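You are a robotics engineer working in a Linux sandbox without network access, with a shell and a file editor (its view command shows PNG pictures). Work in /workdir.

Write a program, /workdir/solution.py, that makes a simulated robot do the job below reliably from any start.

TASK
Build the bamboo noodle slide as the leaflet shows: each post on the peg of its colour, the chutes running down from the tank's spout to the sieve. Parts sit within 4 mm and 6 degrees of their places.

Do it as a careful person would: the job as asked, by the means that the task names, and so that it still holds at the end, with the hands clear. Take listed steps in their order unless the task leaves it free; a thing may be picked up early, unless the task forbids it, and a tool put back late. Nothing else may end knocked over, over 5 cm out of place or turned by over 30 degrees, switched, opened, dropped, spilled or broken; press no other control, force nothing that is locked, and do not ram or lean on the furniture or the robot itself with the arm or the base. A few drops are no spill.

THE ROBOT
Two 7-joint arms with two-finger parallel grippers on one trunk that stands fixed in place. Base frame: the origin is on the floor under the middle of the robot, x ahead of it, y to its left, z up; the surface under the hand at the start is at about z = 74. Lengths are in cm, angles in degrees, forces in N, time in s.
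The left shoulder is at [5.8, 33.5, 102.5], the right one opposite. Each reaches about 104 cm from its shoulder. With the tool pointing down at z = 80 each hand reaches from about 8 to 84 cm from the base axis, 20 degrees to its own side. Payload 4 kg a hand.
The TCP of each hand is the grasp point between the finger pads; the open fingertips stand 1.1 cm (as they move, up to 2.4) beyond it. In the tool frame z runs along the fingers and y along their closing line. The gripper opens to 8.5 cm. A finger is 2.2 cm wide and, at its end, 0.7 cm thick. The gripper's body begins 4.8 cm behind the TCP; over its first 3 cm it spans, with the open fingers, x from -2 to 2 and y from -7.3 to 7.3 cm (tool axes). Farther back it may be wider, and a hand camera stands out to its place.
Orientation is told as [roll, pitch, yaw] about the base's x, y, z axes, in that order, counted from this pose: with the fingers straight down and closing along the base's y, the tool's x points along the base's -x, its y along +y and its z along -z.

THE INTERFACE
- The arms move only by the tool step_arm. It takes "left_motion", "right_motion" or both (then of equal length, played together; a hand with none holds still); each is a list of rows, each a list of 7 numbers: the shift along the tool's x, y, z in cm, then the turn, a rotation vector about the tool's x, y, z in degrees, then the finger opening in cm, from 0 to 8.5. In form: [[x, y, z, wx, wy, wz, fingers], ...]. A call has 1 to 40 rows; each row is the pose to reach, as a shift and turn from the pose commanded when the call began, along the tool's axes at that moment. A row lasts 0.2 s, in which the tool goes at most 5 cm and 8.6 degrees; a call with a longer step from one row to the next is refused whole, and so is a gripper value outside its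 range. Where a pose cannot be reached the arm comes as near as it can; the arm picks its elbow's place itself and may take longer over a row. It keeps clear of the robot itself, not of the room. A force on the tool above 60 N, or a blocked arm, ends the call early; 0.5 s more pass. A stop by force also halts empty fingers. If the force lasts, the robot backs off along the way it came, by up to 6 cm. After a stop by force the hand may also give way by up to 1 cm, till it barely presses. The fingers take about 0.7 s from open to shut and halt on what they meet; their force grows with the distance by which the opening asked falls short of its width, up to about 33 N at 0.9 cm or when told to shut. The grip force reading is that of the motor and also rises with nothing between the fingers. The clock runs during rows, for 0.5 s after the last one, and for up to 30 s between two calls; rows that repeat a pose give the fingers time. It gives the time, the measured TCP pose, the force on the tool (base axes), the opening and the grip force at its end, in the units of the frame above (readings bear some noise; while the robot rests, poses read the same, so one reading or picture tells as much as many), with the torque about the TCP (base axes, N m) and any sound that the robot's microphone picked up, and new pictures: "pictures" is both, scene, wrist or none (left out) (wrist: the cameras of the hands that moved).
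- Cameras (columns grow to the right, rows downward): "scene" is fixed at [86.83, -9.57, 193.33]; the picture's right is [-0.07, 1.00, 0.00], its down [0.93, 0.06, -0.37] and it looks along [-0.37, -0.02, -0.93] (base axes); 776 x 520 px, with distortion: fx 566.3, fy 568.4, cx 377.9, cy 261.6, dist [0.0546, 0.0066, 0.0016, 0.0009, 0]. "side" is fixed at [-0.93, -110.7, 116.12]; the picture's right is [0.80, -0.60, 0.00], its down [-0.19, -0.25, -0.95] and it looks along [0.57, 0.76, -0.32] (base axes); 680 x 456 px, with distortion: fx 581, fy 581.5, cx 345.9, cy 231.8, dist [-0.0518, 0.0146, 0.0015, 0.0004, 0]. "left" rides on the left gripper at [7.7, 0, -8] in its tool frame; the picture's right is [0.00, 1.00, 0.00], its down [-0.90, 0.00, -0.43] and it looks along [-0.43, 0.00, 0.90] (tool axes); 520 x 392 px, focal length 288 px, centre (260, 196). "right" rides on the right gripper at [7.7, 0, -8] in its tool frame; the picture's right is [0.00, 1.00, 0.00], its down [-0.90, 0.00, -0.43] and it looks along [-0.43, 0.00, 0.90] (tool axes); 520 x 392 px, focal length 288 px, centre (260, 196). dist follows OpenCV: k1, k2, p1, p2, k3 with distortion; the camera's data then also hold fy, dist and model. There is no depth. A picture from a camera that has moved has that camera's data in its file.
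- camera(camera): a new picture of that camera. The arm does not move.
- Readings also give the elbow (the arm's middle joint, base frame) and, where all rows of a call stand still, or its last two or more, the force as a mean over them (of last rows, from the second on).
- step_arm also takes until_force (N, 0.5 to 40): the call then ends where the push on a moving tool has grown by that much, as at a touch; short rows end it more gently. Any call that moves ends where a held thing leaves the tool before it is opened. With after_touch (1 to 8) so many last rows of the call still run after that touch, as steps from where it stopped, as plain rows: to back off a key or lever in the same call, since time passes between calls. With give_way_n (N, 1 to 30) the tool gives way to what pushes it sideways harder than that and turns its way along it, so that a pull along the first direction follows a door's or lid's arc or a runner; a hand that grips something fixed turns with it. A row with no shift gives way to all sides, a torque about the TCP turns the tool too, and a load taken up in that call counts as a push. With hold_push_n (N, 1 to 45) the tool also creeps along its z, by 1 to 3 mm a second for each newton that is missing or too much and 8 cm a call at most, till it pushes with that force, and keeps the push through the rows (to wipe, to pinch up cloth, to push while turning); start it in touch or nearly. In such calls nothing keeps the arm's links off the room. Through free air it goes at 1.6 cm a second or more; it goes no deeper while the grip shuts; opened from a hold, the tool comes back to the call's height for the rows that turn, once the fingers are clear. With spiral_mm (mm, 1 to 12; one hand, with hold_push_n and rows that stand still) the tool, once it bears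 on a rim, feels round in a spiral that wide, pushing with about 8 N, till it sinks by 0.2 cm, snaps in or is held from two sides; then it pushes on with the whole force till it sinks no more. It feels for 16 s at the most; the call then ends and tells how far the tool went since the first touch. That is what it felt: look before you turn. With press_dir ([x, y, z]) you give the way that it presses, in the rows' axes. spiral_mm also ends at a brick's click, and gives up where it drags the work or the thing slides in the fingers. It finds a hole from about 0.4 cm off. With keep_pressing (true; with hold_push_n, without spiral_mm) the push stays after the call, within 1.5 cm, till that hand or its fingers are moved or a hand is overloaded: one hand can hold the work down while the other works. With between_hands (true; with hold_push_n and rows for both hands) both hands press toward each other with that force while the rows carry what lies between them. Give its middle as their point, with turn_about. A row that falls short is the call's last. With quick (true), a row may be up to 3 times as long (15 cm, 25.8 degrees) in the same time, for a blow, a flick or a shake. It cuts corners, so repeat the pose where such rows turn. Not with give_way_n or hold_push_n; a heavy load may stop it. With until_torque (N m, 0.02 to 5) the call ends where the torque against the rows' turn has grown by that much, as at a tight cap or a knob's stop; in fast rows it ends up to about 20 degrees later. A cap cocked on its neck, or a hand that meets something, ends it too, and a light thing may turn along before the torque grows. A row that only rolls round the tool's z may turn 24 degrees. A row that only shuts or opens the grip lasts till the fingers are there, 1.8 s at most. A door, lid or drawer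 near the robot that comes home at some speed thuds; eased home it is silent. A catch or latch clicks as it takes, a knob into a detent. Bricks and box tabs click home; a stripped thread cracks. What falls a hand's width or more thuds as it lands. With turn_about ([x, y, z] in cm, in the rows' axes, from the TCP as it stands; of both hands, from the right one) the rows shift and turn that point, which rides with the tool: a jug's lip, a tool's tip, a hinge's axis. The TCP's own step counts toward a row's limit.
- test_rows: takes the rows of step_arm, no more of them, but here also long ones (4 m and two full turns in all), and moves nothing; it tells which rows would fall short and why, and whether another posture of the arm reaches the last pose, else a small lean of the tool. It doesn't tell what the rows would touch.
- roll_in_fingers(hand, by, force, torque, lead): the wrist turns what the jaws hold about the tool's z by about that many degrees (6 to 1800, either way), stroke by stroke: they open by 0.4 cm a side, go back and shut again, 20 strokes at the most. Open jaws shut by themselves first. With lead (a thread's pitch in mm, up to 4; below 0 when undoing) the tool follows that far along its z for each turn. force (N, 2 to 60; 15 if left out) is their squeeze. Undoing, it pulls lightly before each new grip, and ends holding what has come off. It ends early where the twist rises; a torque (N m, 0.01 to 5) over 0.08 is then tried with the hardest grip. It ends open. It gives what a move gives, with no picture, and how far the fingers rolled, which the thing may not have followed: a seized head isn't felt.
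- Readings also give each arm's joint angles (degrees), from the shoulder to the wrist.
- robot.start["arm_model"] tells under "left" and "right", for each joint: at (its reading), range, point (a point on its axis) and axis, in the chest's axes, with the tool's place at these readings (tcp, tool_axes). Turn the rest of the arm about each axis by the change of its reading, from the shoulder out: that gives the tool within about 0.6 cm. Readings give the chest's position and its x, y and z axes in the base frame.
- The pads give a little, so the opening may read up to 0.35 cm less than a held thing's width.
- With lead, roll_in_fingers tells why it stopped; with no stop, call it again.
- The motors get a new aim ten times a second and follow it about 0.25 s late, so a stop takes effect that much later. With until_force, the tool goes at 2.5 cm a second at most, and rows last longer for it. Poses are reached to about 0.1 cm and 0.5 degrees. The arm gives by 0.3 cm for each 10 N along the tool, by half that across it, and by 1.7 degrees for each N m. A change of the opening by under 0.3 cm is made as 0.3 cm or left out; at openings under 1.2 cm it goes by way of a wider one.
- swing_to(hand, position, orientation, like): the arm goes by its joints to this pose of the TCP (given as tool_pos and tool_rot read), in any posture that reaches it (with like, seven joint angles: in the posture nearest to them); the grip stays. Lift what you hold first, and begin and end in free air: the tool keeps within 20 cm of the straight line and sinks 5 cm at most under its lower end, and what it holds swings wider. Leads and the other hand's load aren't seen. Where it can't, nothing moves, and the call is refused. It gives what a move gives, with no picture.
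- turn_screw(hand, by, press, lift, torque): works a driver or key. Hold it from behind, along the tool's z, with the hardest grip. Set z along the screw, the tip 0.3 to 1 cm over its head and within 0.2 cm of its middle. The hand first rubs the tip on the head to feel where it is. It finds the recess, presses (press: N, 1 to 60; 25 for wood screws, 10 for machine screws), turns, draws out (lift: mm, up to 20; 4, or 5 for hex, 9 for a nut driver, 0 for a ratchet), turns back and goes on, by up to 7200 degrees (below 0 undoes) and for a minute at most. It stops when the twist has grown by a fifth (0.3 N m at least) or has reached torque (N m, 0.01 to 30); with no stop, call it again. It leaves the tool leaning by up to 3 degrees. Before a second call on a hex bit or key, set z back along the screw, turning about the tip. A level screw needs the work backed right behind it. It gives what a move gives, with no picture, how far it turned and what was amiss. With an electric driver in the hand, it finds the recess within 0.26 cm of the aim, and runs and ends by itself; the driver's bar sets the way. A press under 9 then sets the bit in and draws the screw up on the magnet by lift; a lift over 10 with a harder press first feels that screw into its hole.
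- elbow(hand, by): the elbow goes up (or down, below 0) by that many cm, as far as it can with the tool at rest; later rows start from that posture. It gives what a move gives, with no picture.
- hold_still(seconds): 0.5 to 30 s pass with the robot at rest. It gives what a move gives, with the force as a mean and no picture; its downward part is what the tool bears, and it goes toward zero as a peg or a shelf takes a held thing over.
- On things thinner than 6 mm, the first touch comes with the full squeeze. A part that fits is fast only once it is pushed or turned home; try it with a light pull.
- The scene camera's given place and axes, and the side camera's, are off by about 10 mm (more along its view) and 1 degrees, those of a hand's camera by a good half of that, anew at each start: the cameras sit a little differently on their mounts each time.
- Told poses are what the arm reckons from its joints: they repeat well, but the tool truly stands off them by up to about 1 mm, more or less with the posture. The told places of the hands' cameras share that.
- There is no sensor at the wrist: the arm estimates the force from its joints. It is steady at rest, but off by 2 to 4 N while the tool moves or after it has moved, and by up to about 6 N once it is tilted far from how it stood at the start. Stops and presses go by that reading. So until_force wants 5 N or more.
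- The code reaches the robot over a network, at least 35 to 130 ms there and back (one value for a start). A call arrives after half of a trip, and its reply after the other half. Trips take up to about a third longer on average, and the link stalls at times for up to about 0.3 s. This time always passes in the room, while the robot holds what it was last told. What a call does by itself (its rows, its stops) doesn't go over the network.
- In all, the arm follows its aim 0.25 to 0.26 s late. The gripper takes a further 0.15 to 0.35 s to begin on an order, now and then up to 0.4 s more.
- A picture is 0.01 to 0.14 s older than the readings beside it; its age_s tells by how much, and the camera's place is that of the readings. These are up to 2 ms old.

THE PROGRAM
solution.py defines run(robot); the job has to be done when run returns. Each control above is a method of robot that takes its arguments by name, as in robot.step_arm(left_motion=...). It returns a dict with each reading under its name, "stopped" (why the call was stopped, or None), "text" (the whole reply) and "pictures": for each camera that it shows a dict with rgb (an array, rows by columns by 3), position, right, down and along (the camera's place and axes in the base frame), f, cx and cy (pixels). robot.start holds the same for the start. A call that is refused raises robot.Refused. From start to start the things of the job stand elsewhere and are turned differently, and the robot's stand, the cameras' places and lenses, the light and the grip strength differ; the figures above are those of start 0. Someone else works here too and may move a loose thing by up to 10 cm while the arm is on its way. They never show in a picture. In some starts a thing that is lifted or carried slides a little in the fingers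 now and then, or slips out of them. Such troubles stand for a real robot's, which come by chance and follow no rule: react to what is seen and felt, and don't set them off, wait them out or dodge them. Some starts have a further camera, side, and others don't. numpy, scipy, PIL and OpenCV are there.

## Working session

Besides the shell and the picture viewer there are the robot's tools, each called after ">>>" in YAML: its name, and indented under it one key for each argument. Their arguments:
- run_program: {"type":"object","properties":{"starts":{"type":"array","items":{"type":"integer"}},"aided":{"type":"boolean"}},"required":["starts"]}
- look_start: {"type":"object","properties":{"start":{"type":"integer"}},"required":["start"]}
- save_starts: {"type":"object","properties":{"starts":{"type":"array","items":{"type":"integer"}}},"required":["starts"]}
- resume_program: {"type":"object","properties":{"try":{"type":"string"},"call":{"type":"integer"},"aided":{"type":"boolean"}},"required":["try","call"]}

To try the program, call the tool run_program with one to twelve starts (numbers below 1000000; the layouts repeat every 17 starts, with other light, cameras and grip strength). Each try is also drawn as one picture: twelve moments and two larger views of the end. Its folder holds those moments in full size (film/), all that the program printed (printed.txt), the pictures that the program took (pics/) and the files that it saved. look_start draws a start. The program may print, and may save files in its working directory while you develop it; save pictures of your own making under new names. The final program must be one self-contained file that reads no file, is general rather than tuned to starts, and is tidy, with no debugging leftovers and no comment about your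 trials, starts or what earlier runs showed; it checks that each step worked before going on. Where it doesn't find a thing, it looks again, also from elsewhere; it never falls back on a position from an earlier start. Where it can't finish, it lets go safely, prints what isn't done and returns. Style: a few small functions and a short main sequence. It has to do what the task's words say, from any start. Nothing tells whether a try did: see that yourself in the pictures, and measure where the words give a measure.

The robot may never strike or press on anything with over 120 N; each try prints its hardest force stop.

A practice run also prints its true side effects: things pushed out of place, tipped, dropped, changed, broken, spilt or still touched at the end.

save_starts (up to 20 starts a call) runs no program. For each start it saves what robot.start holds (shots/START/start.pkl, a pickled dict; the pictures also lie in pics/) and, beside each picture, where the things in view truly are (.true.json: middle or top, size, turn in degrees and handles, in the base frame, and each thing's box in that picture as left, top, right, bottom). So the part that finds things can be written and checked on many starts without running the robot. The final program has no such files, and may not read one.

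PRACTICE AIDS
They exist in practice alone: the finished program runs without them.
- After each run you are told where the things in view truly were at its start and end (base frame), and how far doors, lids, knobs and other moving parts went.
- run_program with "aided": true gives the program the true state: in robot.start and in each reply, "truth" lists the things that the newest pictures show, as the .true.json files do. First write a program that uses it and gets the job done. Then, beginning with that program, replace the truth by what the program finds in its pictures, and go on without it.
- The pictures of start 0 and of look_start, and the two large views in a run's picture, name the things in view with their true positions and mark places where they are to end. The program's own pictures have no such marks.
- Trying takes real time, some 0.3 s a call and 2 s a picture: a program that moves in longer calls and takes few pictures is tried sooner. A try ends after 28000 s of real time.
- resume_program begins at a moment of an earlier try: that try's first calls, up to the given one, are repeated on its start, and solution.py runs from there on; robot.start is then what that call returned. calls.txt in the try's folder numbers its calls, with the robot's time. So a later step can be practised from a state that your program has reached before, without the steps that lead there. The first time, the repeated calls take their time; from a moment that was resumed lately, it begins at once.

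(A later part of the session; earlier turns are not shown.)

>>> run_program:
  starts: [45,46,47,48,49,50,51,52,53,54,55,56]
  aided: false

```text
start 45: the program ran to its end; ended at 716 s after 301 calls; force stops 0; side effects: none; picture: runs/030_start45/film.png
truly, at the start (base frame, cm): noodle slide base middle [47.0, -24.0, 75.7], turned -90.0 degrees; red-banded bamboo post middle [48.0, -3.0, 77.3], turned -125.0 degrees; red-banded bamboo post middle [73.4, 2.2, 76.5], turned -145.0 degrees; yellow-banded bamboo post middle [51.0, 4.2, 79.2], turned -90.0 degrees; yellow-banded bamboo post middle [29.7, -19.8, 78.4], turned 52.0 degrees; blue-banded bamboo post middle [51.0, 10.4, 81.1], turned -90.0 degrees; blue-banded bamboo post middle [57.8, 10.4, 81.1], turned -90.0 degrees; white-banded bamboo post middle [51.0, 16.6, 82.8], turned -90.0 degrees; white-banded bamboo post middle [57.8, 16.6, 82.8], turned -90.0 degrees; bamboo chute middle [46.5, -53.7, 77.2], turned 92.0 degrees; bamboo chute middle [53.3, -53.5, 77.2], turned 92.0 degrees; bamboo chute middle [60.1, -53.3, 77.2], turned -88.0 degrees; bamboo water tank middle [57.0, 28.0, 78.0], turned -80.0 degrees; cane spout middle [64.8, 17.1, 74.6], turned -3.0 degrees; tank lid middle [29.7, 5.9, 75.8], turned 2.0 degrees; striped dipping cup middle [44.9, 9.6, 77.1], turned 8.0 degrees
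truly, at the end (base frame, cm): noodle slide base middle [47.0, -24.0, 75.7], turned -90.0 degrees; red-banded bamboo post middle [37.9, -33.1, 78.1], turned 177.0 degrees; red-banded bamboo post middle [37.9, -22.1, 78.1], turned -173.0 degrees; yellow-banded bamboo post middle [53.4, -34.5, 80.0], turned -90.0 degrees; yellow-banded bamboo post middle [42.4, -34.5, 80.0], turned 36.0 degrees; blue-banded bamboo post middle [55.2, -19.0, 81.9], turned -91.0 degrees; blue-banded bamboo post middle [55.2, -30.0, 81.9], turned 135.0 degrees; white-banded bamboo post middle [57.8, -11.8, 83.6], turned -105.0 degrees; white-banded bamboo post middle [52.6, -11.8, 83.6], turned -90.0 degrees; bamboo chute middle [37.9, -27.7, 82.0], turned 90.0 degrees; bamboo chute middle [55.2, -24.5, 89.6], turned -90.0 degrees; bamboo chute middle [47.9, -34.5, 85.8], turned -180.0 degrees; bamboo water tank middle [55.2, -12.6, 94.6], turned -90.0 degrees; cane spout middle [55.2, -17.5, 93.9], turned -89.0 degrees; tank lid middle [55.1, -11.9, 99.2], turned -73.0 degrees; striped dipping cup middle [46.7, -28.0, 77.9], turned -38.0 degrees
The slide is built.

start 46: the program ran to its end; ended at 689 s after 289 calls; force stops 0; side effects: none; picture: runs/030_start46/film.png
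truly, at the start (base frame, cm): noodle slide base middle [46.2, -21.8, 75.7], turned 6.0 degrees; red-banded bamboo post middle [51.0, -2.0, 77.3], turned -90.0 degrees; red-banded bamboo post middle [47.1, 15.7, 77.3], turned 99.0 degrees; yellow-banded bamboo post middle [51.0, 4.2, 79.2], turned -90.0 degrees; yellow-banded bamboo post middle [58.3, 26.4, 78.4], turned -41.0 degrees; blue-banded bamboo post middle [51.0, 10.4, 81.1], turned -90.0 degrees; blue-banded bamboo post middle [57.8, 10.4, 81.1], turned -90.0 degrees; white-banded bamboo post middle [51.0, 16.6, 82.8], turned -90.0 degrees; white-banded bamboo post middle [57.8, 16.6, 82.8], turned -90.0 degrees; bamboo chute middle [44.9, -56.2, 77.2], turned 108.0 degrees; bamboo chute middle [51.3, -54.1, 77.2], turned 108.0 degrees; bamboo chute middle [57.8, -51.9, 77.2], turned -72.0 degrees; bamboo water tank middle [71.4, 25.5, 78.0], turned 127.0 degrees; cane spout middle [33.6, 23.0, 74.6], turned 134.0 degrees; tank lid middle [35.2, 6.7, 76.1], turned -90.0 degrees; striped dipping cup middle [43.2, 6.7, 77.1], turned -90.0 degrees
truly, at the end (base frame, cm): noodle slide base middle [46.2, -21.8, 75.7], turned 6.0 degrees; red-banded bamboo post middle [56.2, -29.9, 78.1], turned -84.0 degrees; red-banded bamboo post middle [45.2, -31.1, 78.1], turned -105.0 degrees; yellow-banded bamboo post middle [55.9, -14.3, 80.0], turned -84.0 degrees; yellow-banded bamboo post middle [57.1, -25.3, 80.0], turned -50.0 degrees; blue-banded bamboo post middle [40.3, -14.2, 81.9], turned -83.0 degrees; blue-banded bamboo post middle [51.3, -13.0, 81.9], turned 6.0 degrees; white-banded bamboo post middle [33.5, -17.5, 83.6], turned -144.0 degrees; white-banded bamboo post middle [32.9, -12.4, 83.6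], turned -84.0 degrees; bamboo chute middle [50.7, -30.5, 82.0], turned -174.0 degrees; bamboo chute middle [56.5, -19.8, 85.8], turned -84.0 degrees; bamboo chute middle [45.8, -13.6, 89.6], turned 6.0 degrees; bamboo water tank middle [33.9, -14.9, 94.6], turned 6.0 degrees; cane spout middle [38.7, -14.4, 93.9], turned 6.0 degrees; tank lid middle [33.2, -15.0, 99.2], turned -84.0 degrees; striped dipping cup middle [50.3, -21.8, 77.9], turned -83.0 degrees
The slide is built.

start 47: the program ran to its end; ended at 763 s after 257 calls; force stops 0; side effects: none; picture: runs/030_start47/film.png
truly, at the start (base frame, cm): noodle slide base middle [52.0, -14.0, 75.7], turned -90.0 degrees; red-banded bamboo post middle [46.5, 7.8, 77.3], turned 83.0 degrees; red-banded bamboo post middle [82.4, 20.6, 76.5], turned 164.0 degrees; yellow-banded bamboo post middle [56.0, 14.2, 79.2], turned -90.0 degrees; yellow-banded bamboo post middle [47.8, 24.1, 79.2], turned -128.0 degrees; blue-banded bamboo post middle [56.0, 20.4, 81.1], turned -90.0 degrees; blue-banded bamboo post middle [62.8, 20.4, 81.1], turned -90.0 degrees; white-banded bamboo post middle [56.0, 26.6, 82.8], turned -90.0 degrees; white-banded bamboo post middle [62.8, 26.6, 82.8], turned -90.0 degrees; bamboo chute middle [52.9, -44.9, 77.2], turned 93.0 degrees; bamboo chute middle [60.5, -53.4, 77.2], turned -87.0 degrees; bamboo chute middle [66.5, -44.1, 77.2], turned -87.0 degrees; bamboo water tank middle [48.3, 33.2, 78.0], turned 93.0 degrees; cane spout middle [56.8, 33.7, 74.6], turned 31.0 degrees; tank lid middle [37.5, 32.0, 75.7], turned -5.0 degrees; striped dipping cup middle [48.2, 16.7, 77.1], turned -90.0 degrees
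truly, at the end (base frame, cm): noodle slide base middle [52.0, -14.0, 75.7], turned -90.0 degrees; red-banded bamboo post middle [42.9, -23.1, 78.1], turned 74.0 degrees; red-banded bamboo post middle [42.9, -12.1, 78.1], turned 75.0 degrees; yellow-banded bamboo post middle [58.4, -24.5, 80.0], turned -90.0 degrees; yellow-banded bamboo post middle [47.4, -24.5, 80.0], turned 156.0 degrees; blue-banded bamboo post middle [72.3, 2.4, 75.2], turned 176.0 degrees; blue-banded bamboo post middle [60.2, -9.0, 81.9], turned -105.0 degrees; white-banded bamboo post middle [56.0, 26.6, 82.8], turned -90.0 degrees; white-banded bamboo post middle [62.8, 26.6, 82.8], turned -90.0 degrees; bamboo chute middle [52.9, -44.9, 77.2], turned 93.0 degrees; bamboo chute middle [43.0, -17.6, 82.0], turned 90.0 degrees; bamboo chute middle [52.9, -24.5, 85.8], turned -180.0 degrees; bamboo water tank middle [48.3, 33.2, 78.0], turned 93.0 degrees; cane spout middle [56.8, 33.7, 74.6], turned 31.0 degrees; tank lid middle [37.5, 32.0, 75.7], turned -5.0 degrees; striped dipping cup middle [51.6, -17.9, 77.9], turned -60.0 degrees
Trying again: the right hand was stopped on its way.
Trying again: the blue post cannot be reached.
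Trying again: the blue post cannot be reached.
Trying again: the blue post cannot be reached.
Trying again: the blue post cannot be reached.
Trying again: the blue post cannot be reached.
Trying again: the blue post cannot be reached.
Trying again: the blue post cannot be reached.
Trying again: the blue post cannot be reached.
Trying again: the blue post cannot be reached.
Trying again: the blue post cannot be reached.
Trying again: the blue post cannot be reached.
Stopped: the blue post could not be put in its place.
Not in place: blue post, white post, white post, chute, tank, lid, spout.

start 48: the program ran to its end; ended at 677 s after 291 calls; force stops 0; side effects: none; picture: runs/030_start48/film.png
truly, at the start (base frame, cm): noodle slide base middle [52.1, -28.3, 75.7], turned -90.0 degrees; red-banded bamboo post middle [56.0, -7.0, 77.3], turned -90.0 degrees; red-banded bamboo post middle [40.5, 18.8, 76.5], turned 89.0 degrees; yellow-banded bamboo post middle [56.0, -0.8, 79.2], turned -90.0 degrees; yellow-banded bamboo post middle [73.4, 15.2, 78.4], turned 116.0 degrees; blue-banded bamboo post middle [56.0, 5.4, 81.1], turned -90.0 degrees; blue-banded bamboo post middle [62.8, 5.4, 81.1], turned -90.0 degrees; white-banded bamboo post middle [56.0, 11.6, 82.8], turned -90.0 degrees; white-banded bamboo post middle [62.8, 11.6, 82.8], turned -90.0 degrees; bamboo chute middle [52.1, -60.1, 77.2], turned 87.0 degrees; bamboo chute middle [58.9, -60.5, 77.2], turned 87.0 degrees; bamboo chute middle [72.6, -67.2, 76.9], turned -16.0 degrees; bamboo water tank middle [52.1, 23.2, 78.0], turned -83.0 degrees; cane spout middle [32.2, 11.6, 74.6], turned 114.0 degrees; tank lid middle [62.7, 19.8, 75.3], turned 147.0 degrees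; striped dipping cup middle [48.2, 1.7, 77.1], turned -90.0 degrees
truly, at the end (base frame, cm): noodle slide base middle [52.1, -28.3, 75.7], turned -90.0 degrees; red-banded bamboo post middle [43.0, -26.4, 78.1], turned -90.0 degrees; red-banded bamboo post middle [43.0, -37.4, 78.1], turned 89.0 degrees; yellow-banded bamboo post middle [58.5, -38.7, 80.0], turned -90.0 degrees; yellow-banded bamboo post middle [47.5, -38.8, 80.0], turned 117.0 degrees; blue-banded bamboo post middle [60.2, -23.2, 81.9], turned -90.0 degrees; blue-banded bamboo post middle [60.3, -34.2, 81.9], turned 90.0 degrees; white-banded bamboo post middle [57.6, -16.0, 83.6], turned -105.0 degrees; white-banded bamboo post middle [62.8, -16.0, 83.6], turned -90.0 degrees; bamboo chute middle [60.3, -28.7, 89.6], turned -90.0 degrees; bamboo chute middle [53.1, -38.7, 85.8], turned -180.0 degrees; bamboo chute middle [43.0, -31.9, 82.0], turned 90.0 degrees; bamboo water tank middle [60.2, -16.8, 94.6], turned -90.0 degrees; cane spout middle [60.2, -21.6, 93.9], turned -89.0 degrees; tank lid middle [60.2, -16.1, 99.2], turned 146.0 degrees; striped dipping cup middle [52.6, -24.4, 77.9], turned -90.0 degrees
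Trying again: things have moved.
The slide is built.

start 49: the program ran to its end; ended at 754 s after 316 calls; force stops 0; side effects: none; picture: runs/030_start49/film.png
truly, at the start (base frame, cm): noodle slide base middle [52.4, -29.0, 75.7], turned -91.0 degrees; red-banded bamboo post middle [56.0, -7.0, 77.3], turned -90.0 degrees; red-banded bamboo post middle [65.9, 19.2, 76.5], turned -83.0 degrees; yellow-banded bamboo post middle [56.0, -0.8, 79.2], turned -90.0 degrees; yellow-banded bamboo post middle [39.2, 12.9, 79.2], turned -33.0 degrees; blue-banded bamboo post middle [56.0, 5.4, 81.1], turned -90.0 degrees; blue-banded bamboo post middle [62.8, 5.4, 81.1], turned -90.0 degrees; white-banded bamboo post middle [56.0, 11.6, 82.8], turned -90.0 degrees; white-banded bamboo post middle [62.8, 11.6, 82.8], turned -90.0 degrees; bamboo chute middle [49.6, -59.6, 77.2], turned 90.0 degrees; bamboo chute middle [40.6, -79.1, 76.4], turned -170.0 degrees; bamboo chute middle [62.0, -54.7, 77.2], turned 137.0 degrees; bamboo water tank middle [47.4, 9.3, 78.8], turned -90.0 degrees; cane spout middle [69.7, 10.5, 74.6], turned -68.0 degrees; tank lid middle [51.5, 20.2, 75.3], turned -111.0 degrees; striped dipping cup middle [48.0, -6.8, 77.1], turned -141.0 degrees
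truly, at the end (base frame, cm): noodle slide base middle [52.4, -29.0, 75.7], turned -91.0 degrees; red-banded bamboo post middle [43.2, -38.0, 78.1], turned -90.0 degrees; red-banded bamboo post middle [43.4, -27.0, 78.1], turned -40.0 degrees; yellow-banded bamboo post middle [47.7, -39.4, 80.0], turned -136.0 degrees; yellow-banded bamboo post middle [58.7, -39.5, 80.0], turned -34.0 degrees; blue-banded bamboo post middle [60.7, -24.0, 81.9], turned -106.0 degrees; blue-banded bamboo post middle [60.5, -35.0, 81.9], turned 134.0 degrees; white-banded bamboo post middle [63.3, -16.9, 83.6], turned -106.0 degrees; white-banded bamboo post middle [58.1, -16.8, 83.6], turned -90.0 degrees; bamboo chute middle [60.6, -29.6, 89.6], turned -91.0 degrees; bamboo chute middle [43.3, -32.5, 82.0], turned 90.0 degrees; bamboo chute middle [53.2, -39.5, 85.8], turned 179.0 degrees; bamboo water tank middle [60.8, -17.7, 94.6], turned -90.0 degrees; cane spout middle [60.8, -22.4, 93.9], turned -89.0 degrees; tank lid middle [60.8, -16.9, 99.2], turned -111.0 degrees; striped dipping cup middle [53.0, -25.2, 77.9], turned -140.0 degrees
Trying again: the left hand was stopped on its way.
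Trying again: the left hand was stopped on its way.
The slide is built.

start 50: the program ran to its end; ended at 802 s after 339 calls; force stops 0; side effects: none; picture: runs/030_start50/film.png
truly, at the start (base frame, cm): noodle slide base middle [47.7, -25.0, 75.7], turned -89.0 degrees; red-banded bamboo post middle [51.0, -2.0, 77.3], turned -90.0 degrees; red-banded bamboo post middle [73.9, 9.4, 76.5], turned 60.0 degrees; yellow-banded bamboo post middle [51.0, 4.2, 79.2], turned -90.0 degrees; yellow-banded bamboo post middle [58.1, 6.0, 79.2], turned 22.0 degrees; blue-banded bamboo post middle [51.0, 10.4, 81.1], turned -90.0 degrees; blue-banded bamboo post middle [57.8, 10.4, 81.1], turned -90.0 degrees; white-banded bamboo post middle [51.0, 16.6, 82.8], turned -90.0 degrees; white-banded bamboo post middle [57.8, 16.6, 82.8], turned -90.0 degrees; bamboo chute middle [47.1, -55.4, 77.2], turned 94.0 degrees; bamboo chute middle [54.1, -60.8, 77.2], turned -89.0 degrees; bamboo chute middle [60.7, -54.5, 77.2], turned -86.0 degrees; bamboo water tank middle [31.7, 23.3, 78.4], turned 10.0 degrees; cane spout middle [33.6, 10.1, 75.4], turned -178.0 degrees; tank lid middle [44.7, 27.9, 75.3], turned 166.0 degrees; striped dipping cup middle [43.2, 6.7, 77.1], turned -90.0 degrees
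truly, at the end (base frame, cm): noodle slide base middle [47.7, -25.0, 75.7], turned -89.0 degrees; red-banded bamboo post middle [38.6, -23.3, 78.1], turned -86.0 degrees; red-banded bamboo post middle [38.7, -34.3, 78.1], turned 18.0 degrees; yellow-banded bamboo post middle [54.3, -35.4, 80.0], turned -89.0 degrees; yellow-banded bamboo post middle [43.3, -35.6, 80.0], turned 38.0 degrees; blue-banded bamboo post middle [55.8, -19.9, 81.9], turned -88.0 degrees; blue-banded bamboo post middle [56.0, -30.9, 81.9], turned 136.0 degrees; white-banded bamboo post middle [53.1, -12.7, 83.6], turned -117.0 degrees; white-banded bamboo post middle [58.3, -12.6, 83.6], turned -89.0 degrees; bamboo chute middle [38.6, -28.8, 82.0], turned 91.0 degrees; bamboo chute middle [48.8, -35.5, 85.8], turned -179.0 degrees; bamboo chute middle [55.9, -25.4, 89.6], turned -89.0 degrees; bamboo water tank middle [55.8, -13.5, 94.6], turned -88.0 degrees; cane spout middle [55.9, -18.3, 93.9], turned -89.0 degrees; tank lid middle [55.8, -12.8, 99.2], turned 171.0 degrees; striped dipping cup middle [47.4, -28.9, 77.9], turned -44.0 degrees
Trying again: the right hand was stopped on its way.
Trying again: things have moved.
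The slide is built.

start 51: the program ran to its end; ended at 727 s after 302 calls; force stops 0; side effects: none; picture: runs/030_start51/film.png
truly, at the start (base frame, cm): noodle slide base middle [48.6, -19.4, 75.7], turned -91.0 degrees; red-banded bamboo post middle [51.0, 3.0, 77.3], turned -90.0 degrees; red-banded bamboo post middle [37.2, 14.3, 77.3], turned -138.0 degrees; yellow-banded bamboo post middle [51.0, 9.2, 79.2], turned -90.0 degrees; yellow-banded bamboo post middle [61.6, 36.2, 78.4], turned -4.0 degrees; blue-banded bamboo post middle [51.0, 15.4, 81.1], turned -90.0 degrees; blue-banded bamboo post middle [57.8, 15.4, 81.1], turned -90.0 degrees; white-banded bamboo post middle [51.0, 21.6, 82.8], turned -90.0 degrees; white-banded bamboo post middle [57.8, 21.6, 82.8], turned -90.0 degrees; bamboo chute middle [44.6, -49.6, 77.2], turned 90.0 degrees; bamboo chute middle [51.4, -49.6, 77.2], turned 90.0 degrees; bamboo chute middle [73.7, -59.7, 76.4], turned -122.0 degrees; bamboo water tank middle [35.6, 24.9, 78.5], turned -142.0 degrees; cane spout middle [54.3, 5.4, 75.4], turned -91.0 degrees; tank lid middle [49.2, 30.4, 75.3], turned -135.0 degrees; striped dipping cup middle [43.2, 11.7, 77.1], turned -90.0 degrees
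truly, at the end (base frame, cm): noodle slide base middle [48.6, -19.4, 75.7], turned -91.0 degrees; red-banded bamboo post middle [39.5, -17.3, 78.1], turned -76.0 degrees; red-banded bamboo post middle [39.3, -28.3, 78.1], turned 161.0 degrees; yellow-banded bamboo post middle [54.7, -30.0, 80.0], turned -91.0 degrees; yellow-banded bamboo post middle [43.8, -29.8, 80.0], turned -49.0 degrees; blue-banded bamboo post middle [56.9, -14.5, 81.9], turned -92.0 degrees; blue-banded bamboo post middle [56.7, -25.5, 81.9], turned 134.0 degrees; white-banded bamboo post middle [59.6, -7.4, 83.6], turned -91.0 degrees; white-banded bamboo post middle [54.4, -7.3, 83.6], turned -91.0 degrees; bamboo chute middle [39.4, -22.8, 82.0], turned 89.0 degrees; bamboo chute middle [49.2, -29.8, 85.8], turned 179.0 degrees; bamboo chute middle [56.8, -20.0, 89.6], turned -91.0 degrees; bamboo water tank middle [57.0, -8.1, 94.6], turned -91.0 degrees; cane spout middle [56.9, -12.9, 93.9], turned 90.0 degrees; tank lid middle [57.1, -7.4, 99.2], turned 148.0 degrees; striped dipping cup middle [49.3, -15.5, 77.9], turned -91.0 degrees
Trying again: the tub does not sit in its place.
The slide is built.

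start 52: the program ran to its end; ended at 655 s after 285 calls; force stops 0; side effects: none; picture: runs/030_start52/film.png
truly, at the start (base frame, cm): noodle slide base middle [50.6, -24.8, 75.7], turned -89.0 degrees; red-banded bamboo post middle [51.0, -2.0, 77.3], turned -90.0 degrees; red-banded bamboo post middle [55.5, -4.5, 77.3], turned 112.0 degrees; yellow-banded bamboo post middle [51.0, 4.2, 79.2], turned -90.0 degrees; yellow-banded bamboo post middle [28.3, 11.4, 78.4], turned 20.0 degrees; blue-banded bamboo post middle [51.0, 10.4, 81.1], turned -90.0 degrees; blue-banded bamboo post middle [57.8, 10.4, 81.1], turned -90.0 degrees; white-banded bamboo post middle [51.0, 16.6, 82.8], turned -90.0 degrees; white-banded bamboo post middle [57.8, 16.6, 82.8], turned -90.0 degrees; bamboo chute middle [47.2, -54.1, 77.2], turned 90.0 degrees; bamboo chute middle [54.0, -54.1, 77.2], turned 90.0 degrees; bamboo chute middle [60.8, -54.1, 77.2], turned -90.0 degrees; bamboo water tank middle [60.2, 26.8, 78.0], turned 53.0 degrees; cane spout middle [26.7, 16.7, 74.6], turned 113.0 degrees; tank lid middle [35.2, 6.7, 76.1], turned -90.0 degrees; striped dipping cup middle [45.5, 9.0, 77.1], turned -179.0 degrees
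truly, at the end (base frame, cm): noodle slide base middle [50.6, -24.8, 75.7], turned -89.0 degrees; red-banded bamboo post middle [41.5, -23.0, 78.1], turned -89.0 degrees; red-banded bamboo post middle [41.7, -34.0, 78.1], turned 98.0 degrees; yellow-banded bamboo post middle [57.2, -35.2, 80.0], turned -89.0 degrees; yellow-banded bamboo post middle [46.2, -35.3, 80.0], turned 19.0 degrees; blue-banded bamboo post middle [58.7, -19.6, 81.9], turned -89.0 degrees; blue-banded bamboo post middle [58.9, -30.6, 81.9], turned 137.0 degrees; white-banded bamboo post middle [56.0, -12.5, 83.6], turned -104.0 degrees; white-banded bamboo post middle [61.3, -12.4, 83.6], turned -88.0 degrees; bamboo chute middle [41.5, -28.5, 82.0], turned 91.0 degrees; bamboo chute middle [58.8, -25.1, 89.6], turned -89.0 degrees; bamboo chute middle [51.7, -35.2, 85.8], turned -179.0 degrees; bamboo water tank middle [58.7, -13.3, 94.6], turned -89.0 degrees; cane spout middle [58.8, -18.1, 93.9], turned 91.0 degrees; tank lid middle [58.7, -12.5, 99.2], turned -89.0 degrees; striped dipping cup middle [50.3, -28.8, 77.9], turned 136.0 degrees
Trying again: things have moved.
The slide is built.

start 53: the program ran to its end; ended at 737 s after 316 calls; force stops 0; side effects: none; picture: runs/030_start53/film.png
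truly, at the start (base frame, cm): noodle slide base middle [41.9, -8.5, 75.7], turned -90.0 degrees; red-banded bamboo post middle [46.0, 13.0, 77.3], turned -90.0 degrees; red-banded bamboo post middle [65.2, 33.0, 76.5], turned 56.0 degrees; yellow-banded bamboo post middle [46.0, 19.2, 79.2], turned -90.0 degrees; yellow-banded bamboo post middle [23.8, 23.3, 78.4], turned 105.0 degrees; blue-banded bamboo post middle [46.0, 25.4, 81.1], turned -90.0 degrees; blue-banded bamboo post middle [52.8, 25.4, 81.1], turned -90.0 degrees; white-banded bamboo post middle [46.0, 31.6, 82.8], turned -90.0 degrees; white-banded bamboo post middle [52.8, 31.6, 82.8], turned -90.0 degrees; bamboo chute middle [42.3, -40.5, 77.2], turned 83.0 degrees; bamboo chute middle [49.0, -41.3, 77.2], turned 83.0 degrees; bamboo chute middle [63.1, -46.5, 75.7], turned 72.0 degrees; bamboo water tank middle [44.1, 40.7, 78.0], turned -121.0 degrees; cane spout middle [50.1, 12.4, 75.4], turned 107.0 degrees; tank lid middle [32.0, 42.0, 75.3], turned -159.0 degrees; striped dipping cup middle [38.8, 19.4, 77.1], turned 11.0 degrees
truly, at the end (base frame, cm): noodle slide base middle [41.9, -8.5, 75.7], turned -90.0 degrees; red-banded bamboo post middle [32.8, -6.6, 78.1], turned -105.0 degrees; red-banded bamboo post middle [32.8, -17.6, 78.1], turned 56.0 degrees; yellow-banded bamboo post middle [48.3, -18.9, 80.0], turned -90.0 degrees; yellow-banded bamboo post middle [37.3, -19.0, 80.0], turned 104.0 degrees; blue-banded bamboo post middle [50.1, -14.5, 81.9], turned 105.0 degrees; blue-banded bamboo post middle [50.1, -3.5, 81.9], turned -90.0 degrees; white-banded bamboo post middle [47.5, 3.7, 83.6], turned -91.0 degrees; white-banded bamboo post middle [52.7, 3.7, 83.6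], turned -91.0 degrees; bamboo chute middle [42.8, -19.0, 85.8], turned -180.0 degrees; bamboo chute middle [32.8, -12.2, 82.0], turned 90.0 degrees; bamboo chute middle [50.1, -9.0, 89.6], turned -90.0 degrees; bamboo water tank middle [50.1, 2.9, 94.6], turned -90.0 degrees; cane spout middle [50.1, -1.8, 93.9], turned -89.0 degrees; tank lid middle [50.1, 3.7, 99.2], turned -114.0 degrees; striped dipping cup middle [42.4, -4.6, 77.9], turned 11.0 degrees
The slide is built.

start 54: the program ran to its end; ended at 2001 s after 667 calls; force stops 0; side effects: none; picture: runs/030_start54/film.png
truly, at the start (base frame, cm): noodle slide base middle [49.2, -23.6, 75.7], turned -90.0 degrees; red-banded bamboo post middle [51.0, -2.0, 77.3], turned -90.0 degrees; red-banded bamboo post middle [33.5, 0.4, 77.3], turned -140.0 degrees; yellow-banded bamboo post middle [51.0, 4.2, 79.2], turned -90.0 degrees; yellow-banded bamboo post middle [63.7, 23.0, 78.4], turned -44.0 degrees; blue-banded bamboo post middle [51.0, 10.4, 81.1], turned -90.0 degrees; blue-banded bamboo post middle [57.8, 10.4, 81.1], turned -90.0 degrees; white-banded bamboo post middle [51.0, 16.6, 82.8], turned -90.0 degrees; white-banded bamboo post middle [57.8, 16.6, 82.8], turned -90.0 degrees; bamboo chute middle [45.9, -54.2, 77.2], turned 89.0 degrees; bamboo chute middle [52.6, -54.3, 77.2], turned 89.0 degrees; bamboo chute middle [59.4, -54.5, 77.2], turned -91.0 degrees; bamboo water tank middle [40.5, 29.1, 78.0], turned 58.0 degrees; cane spout middle [44.2, 14.5, 75.4], turned 33.0 degrees; tank lid middle [35.2, 6.7, 76.1], turned -90.0 degrees; striped dipping cup middle [43.2, 6.7, 77.1], turned -90.0 degrees
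truly, at the end (base frame, cm): noodle slide base middle [49.2, -23.6, 75.7], turned -90.0 degrees; red-banded bamboo post middle [40.0, -21.7, 78.1], turned -90.0 degrees; red-banded bamboo post middle [40.0, -32.6, 78.1], turned -50.0 degrees; yellow-banded bamboo post middle [55.6, -34.1, 80.0], turned -91.0 degrees; yellow-banded bamboo post middle [44.6, -34.0, 80.0], turned -14.0 degrees; blue-banded bamboo post middle [57.4, -18.6, 81.9], turned -90.0 degrees; blue-banded bamboo post middle [57.4, -29.6, 81.9], turned 75.0 degrees; white-banded bamboo post middle [54.8, -11.3, 83.6], turned -105.0 degrees; white-banded bamboo post middle [60.0, -11.4, 83.6], turned -91.0 degrees; bamboo chute middle [52.7, -29.6, 77.3], turned 80.0 degrees; bamboo chute middle [40.0, -27.2, 82.0], turned 90.0 degrees; bamboo chute middle [50.1, -34.0, 85.8], turned 180.0 degrees; bamboo water tank middle [40.5, 29.1, 78.0], turned 58.0 degrees; cane spout middle [44.2, 14.5, 75.4], turned 33.0 degrees; tank lid middle [35.1, 6.7, 76.1], turned -90.0 degrees; striped dipping cup middle [49.8, -19.7, 77.9], turned -91.0 degrees
Trying again: the right hand was stopped on its way.
Trying again: the chute cannot be reached.
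Trying again: the chute cannot be reached.
Trying again: the chute cannot be reached.
Trying again: the chute cannot be reached.
Trying again: the chute cannot be reached.
Trying again: the chute cannot be reached.
Trying again: the chute cannot be reached.
Trying again: the chute cannot be reached.
Trying again: the chute cannot be reached.
Trying again: the chute cannot be reached.
Trying again: the chute cannot be reached.
Trying again: the chute cannot be reached.
Stopped: the chute could not be put in its place.
Not in place: chute, tank, lid, spout.

start 55: the program ran to its end; ended at 742 s after 295 calls; force stops 0; side effects: none; picture: runs/030_start55/film.png
truly, at the start (base frame, cm): noodle slide base middle [43.6, -9.3, 75.7], turned -87.0 degrees; red-banded bamboo post middle [47.6, 11.9, 77.3], turned 151.0 degrees; red-banded bamboo post middle [35.3, 33.6, 77.3], turned 88.0 degrees; yellow-banded bamboo post middle [51.0, 19.2, 79.2], turned -90.0 degrees; yellow-banded bamboo post middle [32.6, 14.9, 79.2], turned -164.0 degrees; blue-banded bamboo post middle [51.0, 25.4, 81.1], turned -90.0 degrees; blue-banded bamboo post middle [57.8, 25.4, 81.1], turned -90.0 degrees; white-banded bamboo post middle [51.0, 31.6, 82.8], turned -90.0 degrees; white-banded bamboo post middle [57.8, 31.6, 82.8], turned -90.0 degrees; bamboo chute middle [47.3, -41.1, 77.2], turned 87.0 degrees; bamboo chute middle [54.1, -41.4, 77.2], turned 87.0 degrees; bamboo chute middle [60.9, -41.7, 77.2], turned -93.0 degrees; bamboo water tank middle [45.1, 39.8, 78.0], turned 5.0 degrees; cane spout middle [64.1, 34.1, 74.6], turned 153.0 degrees; tank lid middle [29.0, 29.1, 75.7], turned 1.0 degrees; striped dipping cup middle [43.2, 21.7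, 77.1], turned -90.0 degrees
truly, at the end (base frame, cm): noodle slide base middle [43.6, -9.3, 75.7], turned -87.0 degrees; red-banded bamboo post middle [35.0, -18.8, 78.1], turned 139.0 degrees; red-banded bamboo post middle [34.4, -7.8, 78.1], turned 136.0 degrees; yellow-banded bamboo post middle [39.6, -20.0, 80.0], turned -133.0 degrees; yellow-banded bamboo post middle [50.5, -19.4, 80.0], turned -162.0 degrees; blue-banded bamboo post middle [52.1, -14.9, 81.9], turned 138.0 degrees; blue-banded bamboo post middle [51.6, -3.9, 81.9], turned -87.0 degrees; white-banded bamboo post middle [48.7, 3.2, 83.6], turned -87.0 degrees; white-banded bamboo post middle [53.8, 3.4, 83.6], turned -87.0 degrees; bamboo chute middle [34.7, -13.3, 82.0], turned 93.0 degrees; bamboo chute middle [51.9, -9.4, 89.6], turned -87.0 degrees; bamboo chute middle [45.0, -19.7, 85.8], turned -177.0 degrees; bamboo water tank middle [51.3, 2.5, 94.6], turned -88.0 degrees; cane spout middle [51.5, -2.3, 93.9], turned 92.0 degrees; tank lid middle [51.2, 3.3, 99.2], turned -72.0 degrees; striped dipping cup middle [44.1, -5.4, 77.9], turned -79.0 degrees
Trying again: things have moved.
The slide is built.

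start 56: the program ran to its end; ended at 1017 s after 433 calls; force stops 0; side effects: none; picture: runs/030_start56/film.png
truly, at the start (base frame, cm): noodle slide base middle [49.2, -23.3, 75.7], turned -90.0 degrees; red-banded bamboo post middle [45.5, -2.3, 77.3], turned 47.0 degrees; red-banded bamboo post middle [56.7, 1.4, 77.3], turned 12.0 degrees; yellow-banded bamboo post middle [44.5, 12.4, 79.2], turned 74.0 degrees; yellow-banded bamboo post middle [62.5, 28.0, 78.4], turned -22.0 degrees; blue-banded bamboo post middle [51.0, 10.4, 81.1], turned -90.0 degrees; blue-banded bamboo post middle [57.8, 10.4, 81.1], turned -90.0 degrees; white-banded bamboo post middle [51.0, 16.6, 82.8], turned -90.0 degrees; white-banded bamboo post middle [57.8, 16.6, 82.8], turned -90.0 degrees; bamboo chute middle [45.0, -55.8, 77.2], turned 91.0 degrees; bamboo chute middle [51.8, -55.8, 77.2], turned 91.0 degrees; bamboo chute middle [59.7, -54.1, 77.2], turned 92.0 degrees; bamboo water tank middle [44.2, 25.3, 78.0], turned -25.0 degrees; cane spout middle [54.5, 17.7, 75.4], turned -91.0 degrees; tank lid middle [30.4, 1.7, 76.0], turned 107.0 degrees; striped dipping cup middle [43.2, 6.7, 77.1], turned -90.0 degrees
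truly, at the end (base frame, cm): noodle slide base middle [49.2, -23.3, 75.7], turned -90.0 degrees; red-banded bamboo post middle [40.0, -32.3, 78.1], turned 47.0 degrees; red-banded bamboo post middle [40.1, -21.3, 78.1], turned 13.0 degrees; yellow-banded bamboo post middle [55.5, -33.8, 80.0], turned 74.0 degrees; yellow-banded bamboo post middle [44.6, -33.7, 80.0], turned -20.0 degrees; blue-banded bamboo post middle [57.4, -18.3, 81.9], turned -90.0 degrees; blue-banded bamboo post middle [57.4, -29.3, 81.9], turned 135.0 degrees; white-banded bamboo post middle [54.8, -11.1, 83.6], turned -110.0 degrees; white-banded bamboo post middle [60.1, -11.1, 83.6], turned -90.0 degrees; bamboo chute middle [50.0, -33.8, 85.8], turned 180.0 degrees; bamboo chute middle [57.4, -23.8, 89.6], turned -90.0 degrees; bamboo chute middle [40.1, -26.7, 82.0], turned 90.0 degrees; bamboo water tank middle [57.5, -11.9, 94.6], turned -90.0 degrees; cane spout middle [57.6, -16.7, 93.9], turned 90.0 degrees; tank lid middle [57.5, -11.2, 99.2], turned -106.0 degrees; striped dipping cup middle [48.8, -27.3, 77.9], turned -91.0 degrees
Trying again: the sieve did not lift.
Trying again: the chute does not sit in its place.
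Trying again: the tank did not lift.
The slide is built.
```

```bash
cd /workdir; grep -B6 -A5 -m1 "TROUBLE" runs/030_start47/log.txt | cut -c1-300; grep "] base" runs/030_start47/log.txt | cut -c1-200; grep -B6 -A7 -m1 "TROUBLE" runs/030_start54/log.txt | cut -c1-300; grep "search" runs/030_start54/log.txt | tail -12
```

```text
[180 408s] plan 11 right 0.4 blue post [56.   20.38 81.1 ] yaw -180.0 tilt 0.0 [ 55.87  20.25  85.29  10.61 -10.6  225.04] [ 60.2  -19.81  86.09 -15.     0.01  89.95] False
[181 415s] travel left [ 42.  62. 108.] None [ 0.24  0.   -0.07 -0.1  -0.3  -0.3 ] [-34.2  20.5   7.3  74.8  -2.3  85.   41. ]
[182 422s] travel right [55.05 19.43 89.64] None [-0.04  0.04  0.12 -0.07  0.07 -0.06] [ 42.5  53.4 -11.4  52.7  11.5  59.7  -7.6]
[183 422s] measure #53 0.43 [ 0.04 -0.13  0.    0.   -0.   -0.  ] blue post [56.04 20.25 81.1 ] yaw -180.0 tilt 0.0 
[185 426s] grasp None 2.31 2.38 34.9 [ 0.07 -0.05 -0.1  -0.14  0.   -0.08]
[187 431s] travel right [ 61.53 -17.63  90.39] stopped in row 11 (right hand): the held thing left the tool; the commanded pose is now the measured one [ -5.84 -20.77   1.    -8.36  -5.68 -74.31] [ 32.2  62.9   0.8  29.7   3.1  83.1 -47.7]
[187 431s] TROUBLE 11 the right hand was stopped on its way
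[188 437s] travel right [ 42. -62. 108.] None [ 0.09  0.02  0.05  0.1  -0.   -0.  ] [-33.7  20.6   8.2  75.   -2.8  84.6  41.7]
[189 442s] travel left [66.08  7.69 96.53] None [0.11 0.11 0.   0.   0.   0.2 ] [  28.7   55.9   17.6   32.4  -11.3   94.8 -119. ]
[191 450s] travel left [63.4   0.31 96.53] None [-0.01 -0.05  0.02 -0.21  0.09 -0.19] [ 23.7  58.4 -20.1  28.4  13.8  95.6 106.4]
[193 453s] travel left [53.45  3.23 98.84] None [-0.03 -0.02 -0.04  0.2   0.   -0.06] [ 19.7  32.3 -27.5  78.4  25.   64.7 128.4]
[194 453s] search 0.52 blue post [72.29  2.3  75.21] yaw 87.4 tilt 90.5 
[38 90s] base base [ 51.93 -14.07  75.7 ] yaw -90.1 tilt 0.0 [ 29.5 -73.5  92.   45.5] leaflet [80.2  -8.56 87.46] yaw -3.5 tilt 0.0 post tray [51.   17.32 74.95] yaw -0.1 tilt 0.0 chute tray [ 54.35 
[45 138s] site #3 0.59 [-0.   -0.1   0.   -0.   -0.   -0.02] base [ 51.92 -14.18  75.71] yaw -90.1 tilt 0.0 
[57 158s] site #7 0.63 [ 0.02  0.02  0.   -0.   -0.    0.03] base [ 51.94 -14.16  75.71] yaw -90.1 tilt 0.0 
[69 179s] site #11 0.64 [ 0.02  0.05 -0.   -0.    0.   -0.02] base [ 51.97 -14.11  75.71] yaw -90.1 tilt 0.0 
[81 203s] site #15 0.48 [ 0.01 -0.11  0.    0.    0.    0.04] base [ 51.98 -14.22  75.71] yaw -90.1 tilt 0.0 
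[93 226s] site #20 0.68 [-0.04  0.11  0.    0.   -0.   -0.11] base [ 51.96 -14.12  75.71] yaw -90.2 tilt 0.0 
[106 258s] site #24 0.46 [ 0.    0.08  0.   -0.    0.    0.24] base [ 51.98 -14.01  75.71] yaw -89.9 tilt 0.0 
[119 290s] site #28 0.6 [-0.1  -0.06 -0.   -0.   -0.   -0.24] base [ 51.92 -14.04  75.71] yaw -90.2 tilt 0.0 
[132 315s] site #32 0.55 [ 0.   -0.11  0.    0.   -0.    0.04] base [ 51.92 -14.15  75.71] yaw -90.1 tilt 0.0 
[144 341s] site #36 0.39 [ 0.14 -0.02 -0.    0.    0.    0.14] base [ 52.05 -14.15  75.71] yaw -90.0 tilt 0.0 
[161 370s] site #44 0.55 [-0.12  0.01 -0.    0.   -0.   -0.08] base [ 51.95 -14.14  75.71] yaw -90.1 tilt 0.0 
[175 400s] site #51 0.69 [ 0.01  0.14  0.   -0.    0.    0.04] base [ 51.96 -14.    75.71] yaw -90.1 tilt 0.0 
[166 411s] support #51 0.27 [ 0.   -0.02  0.   -0.    0.    0.  ] red post [ 40.09 -32.66  78.1 ] yaw -90.2 tilt 0.0 
[166 411s] support #52 0.34 [ 0.  0. -0.  0.  0. -0.] red post [ 40.08 -21.6   78.1 ] yaw -90.2 tilt 0.0 
[167 416s] travel right [ 40.44 -25.16  87.94] None [ 0.09 -0.02  0.05 -0.05  0.14 -0.03] [ 21.4  31.9  -9.3 104.3  23.4  66.2  49.9]
[168 417s] touch True 1.07 [ 0.7 -1.4  1.3] [ 0.05  0.02  1.07  0.05 -0.14  0.03]
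[168 417s] MISS (0.19, 270)
[170 422s] travel right [ 48.45 -25.34  89.17] stopped in row 13 (right hand): the held thing left the tool; the commanded pose is now the measured one [-0.03  0.05 -0.17  0.09 -0.21 -0.07] [18.1 38.3 -8.5 88.1 24.1 74.6 57.4]
[170 422s] TROUBLE 8 the right hand was stopped on its way
[171 425s] travel right [ 45.84 -23.33  96.53] None [-0.06 -0.02 -0.04 -0.1   0.17  0.01] [ -7.3  21.3 -24.8  98.2   5.8  63.2 101.3]
[173 431s] travel right [ 50.37 -31.18  96.53] None [ 0.05  0.01  0.07  0.1  -0.17  0.01] [ 16.7  21.9  17.   95.6  -3.3  61.8 -59.5]
[175 435s] travel right [ 37.83 -35.88  98.84] None [ 0.02  0.07 -0.07 -0.    0.    0.  ] [  14.5   -0.5   29.9  119.8  -12.2   54.1 -117.9]
[176 435s] search 0.29 chute [ 52.75 -29.53  77.37] yaw 80.5 tilt 79.9 
[177 452s] travel right [ 47.59  -6.85 107.41] None [ 0.02 -0.09  0.03 -0.   -0.1  -0.02] [ 24.6  20.3   0.4  77.8 -12.9  76.6  68.2]
[179 455s] travel right [ 60.62 -29.85 107.41] None [-0.03  0.11 -0.02 -0.   -0.1  -0.02] [ -1.8  33.7   5.7  56.2 -16.7  91.8  96.3]
[181 458s] travel right [ 37.63 -47.93 107.41] None [ 0.1  -0.12  0.06 -0.    0.1   0.02] [-26.1  10.3  11.1  91.6 -12.8  86.6 128.9]
[464 1352s] search 0.23 chute [ 52.72 -29.45  77.41] yaw 80.4 tilt 80.9 
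[491 1414s] search 0.25 chute [ 52.73 -29.5   77.35] yaw 80.3 tilt 80.6 
[499 1465s] search 0.25 chute [ 52.75 -29.52  77.36] yaw 80.2 tilt 80.5 
[526 1527s] search 0.25 chute [ 52.73 -29.5   77.36] yaw 80.3 tilt 80.3 
[533 1572s] search 0.21 chute [ 52.76 -29.47  77.43] yaw 80.4 tilt 80.2 
[560 1633s] search 0.24 chute [ 52.71 -29.52  77.35] yaw 80.2 tilt 81.0 
[568 1688s] search 0.26 chute [ 52.75 -29.53  77.34] yaw 80.5 tilt 80.5 
[597 1755s] search 0.25 chute [ 52.73 -29.5   77.34] yaw 80.3 tilt 80.9 
[605 1802s] search 0.24 chute [ 52.74 -29.49  77.42] yaw 80.5 tilt 80.3 
[632 1860s] search 0.26 chute [ 52.74 -29.49  77.35] yaw 80.2 tilt 80.3 
[639 1908s] search 0.26 chute [ 52.78 -29.5   77.45] yaw 80.4 tilt 79.9 
[666 1970s] search 0.24 chute [ 52.73 -29.49  77.35] yaw 80.4 tilt 81.0 
```

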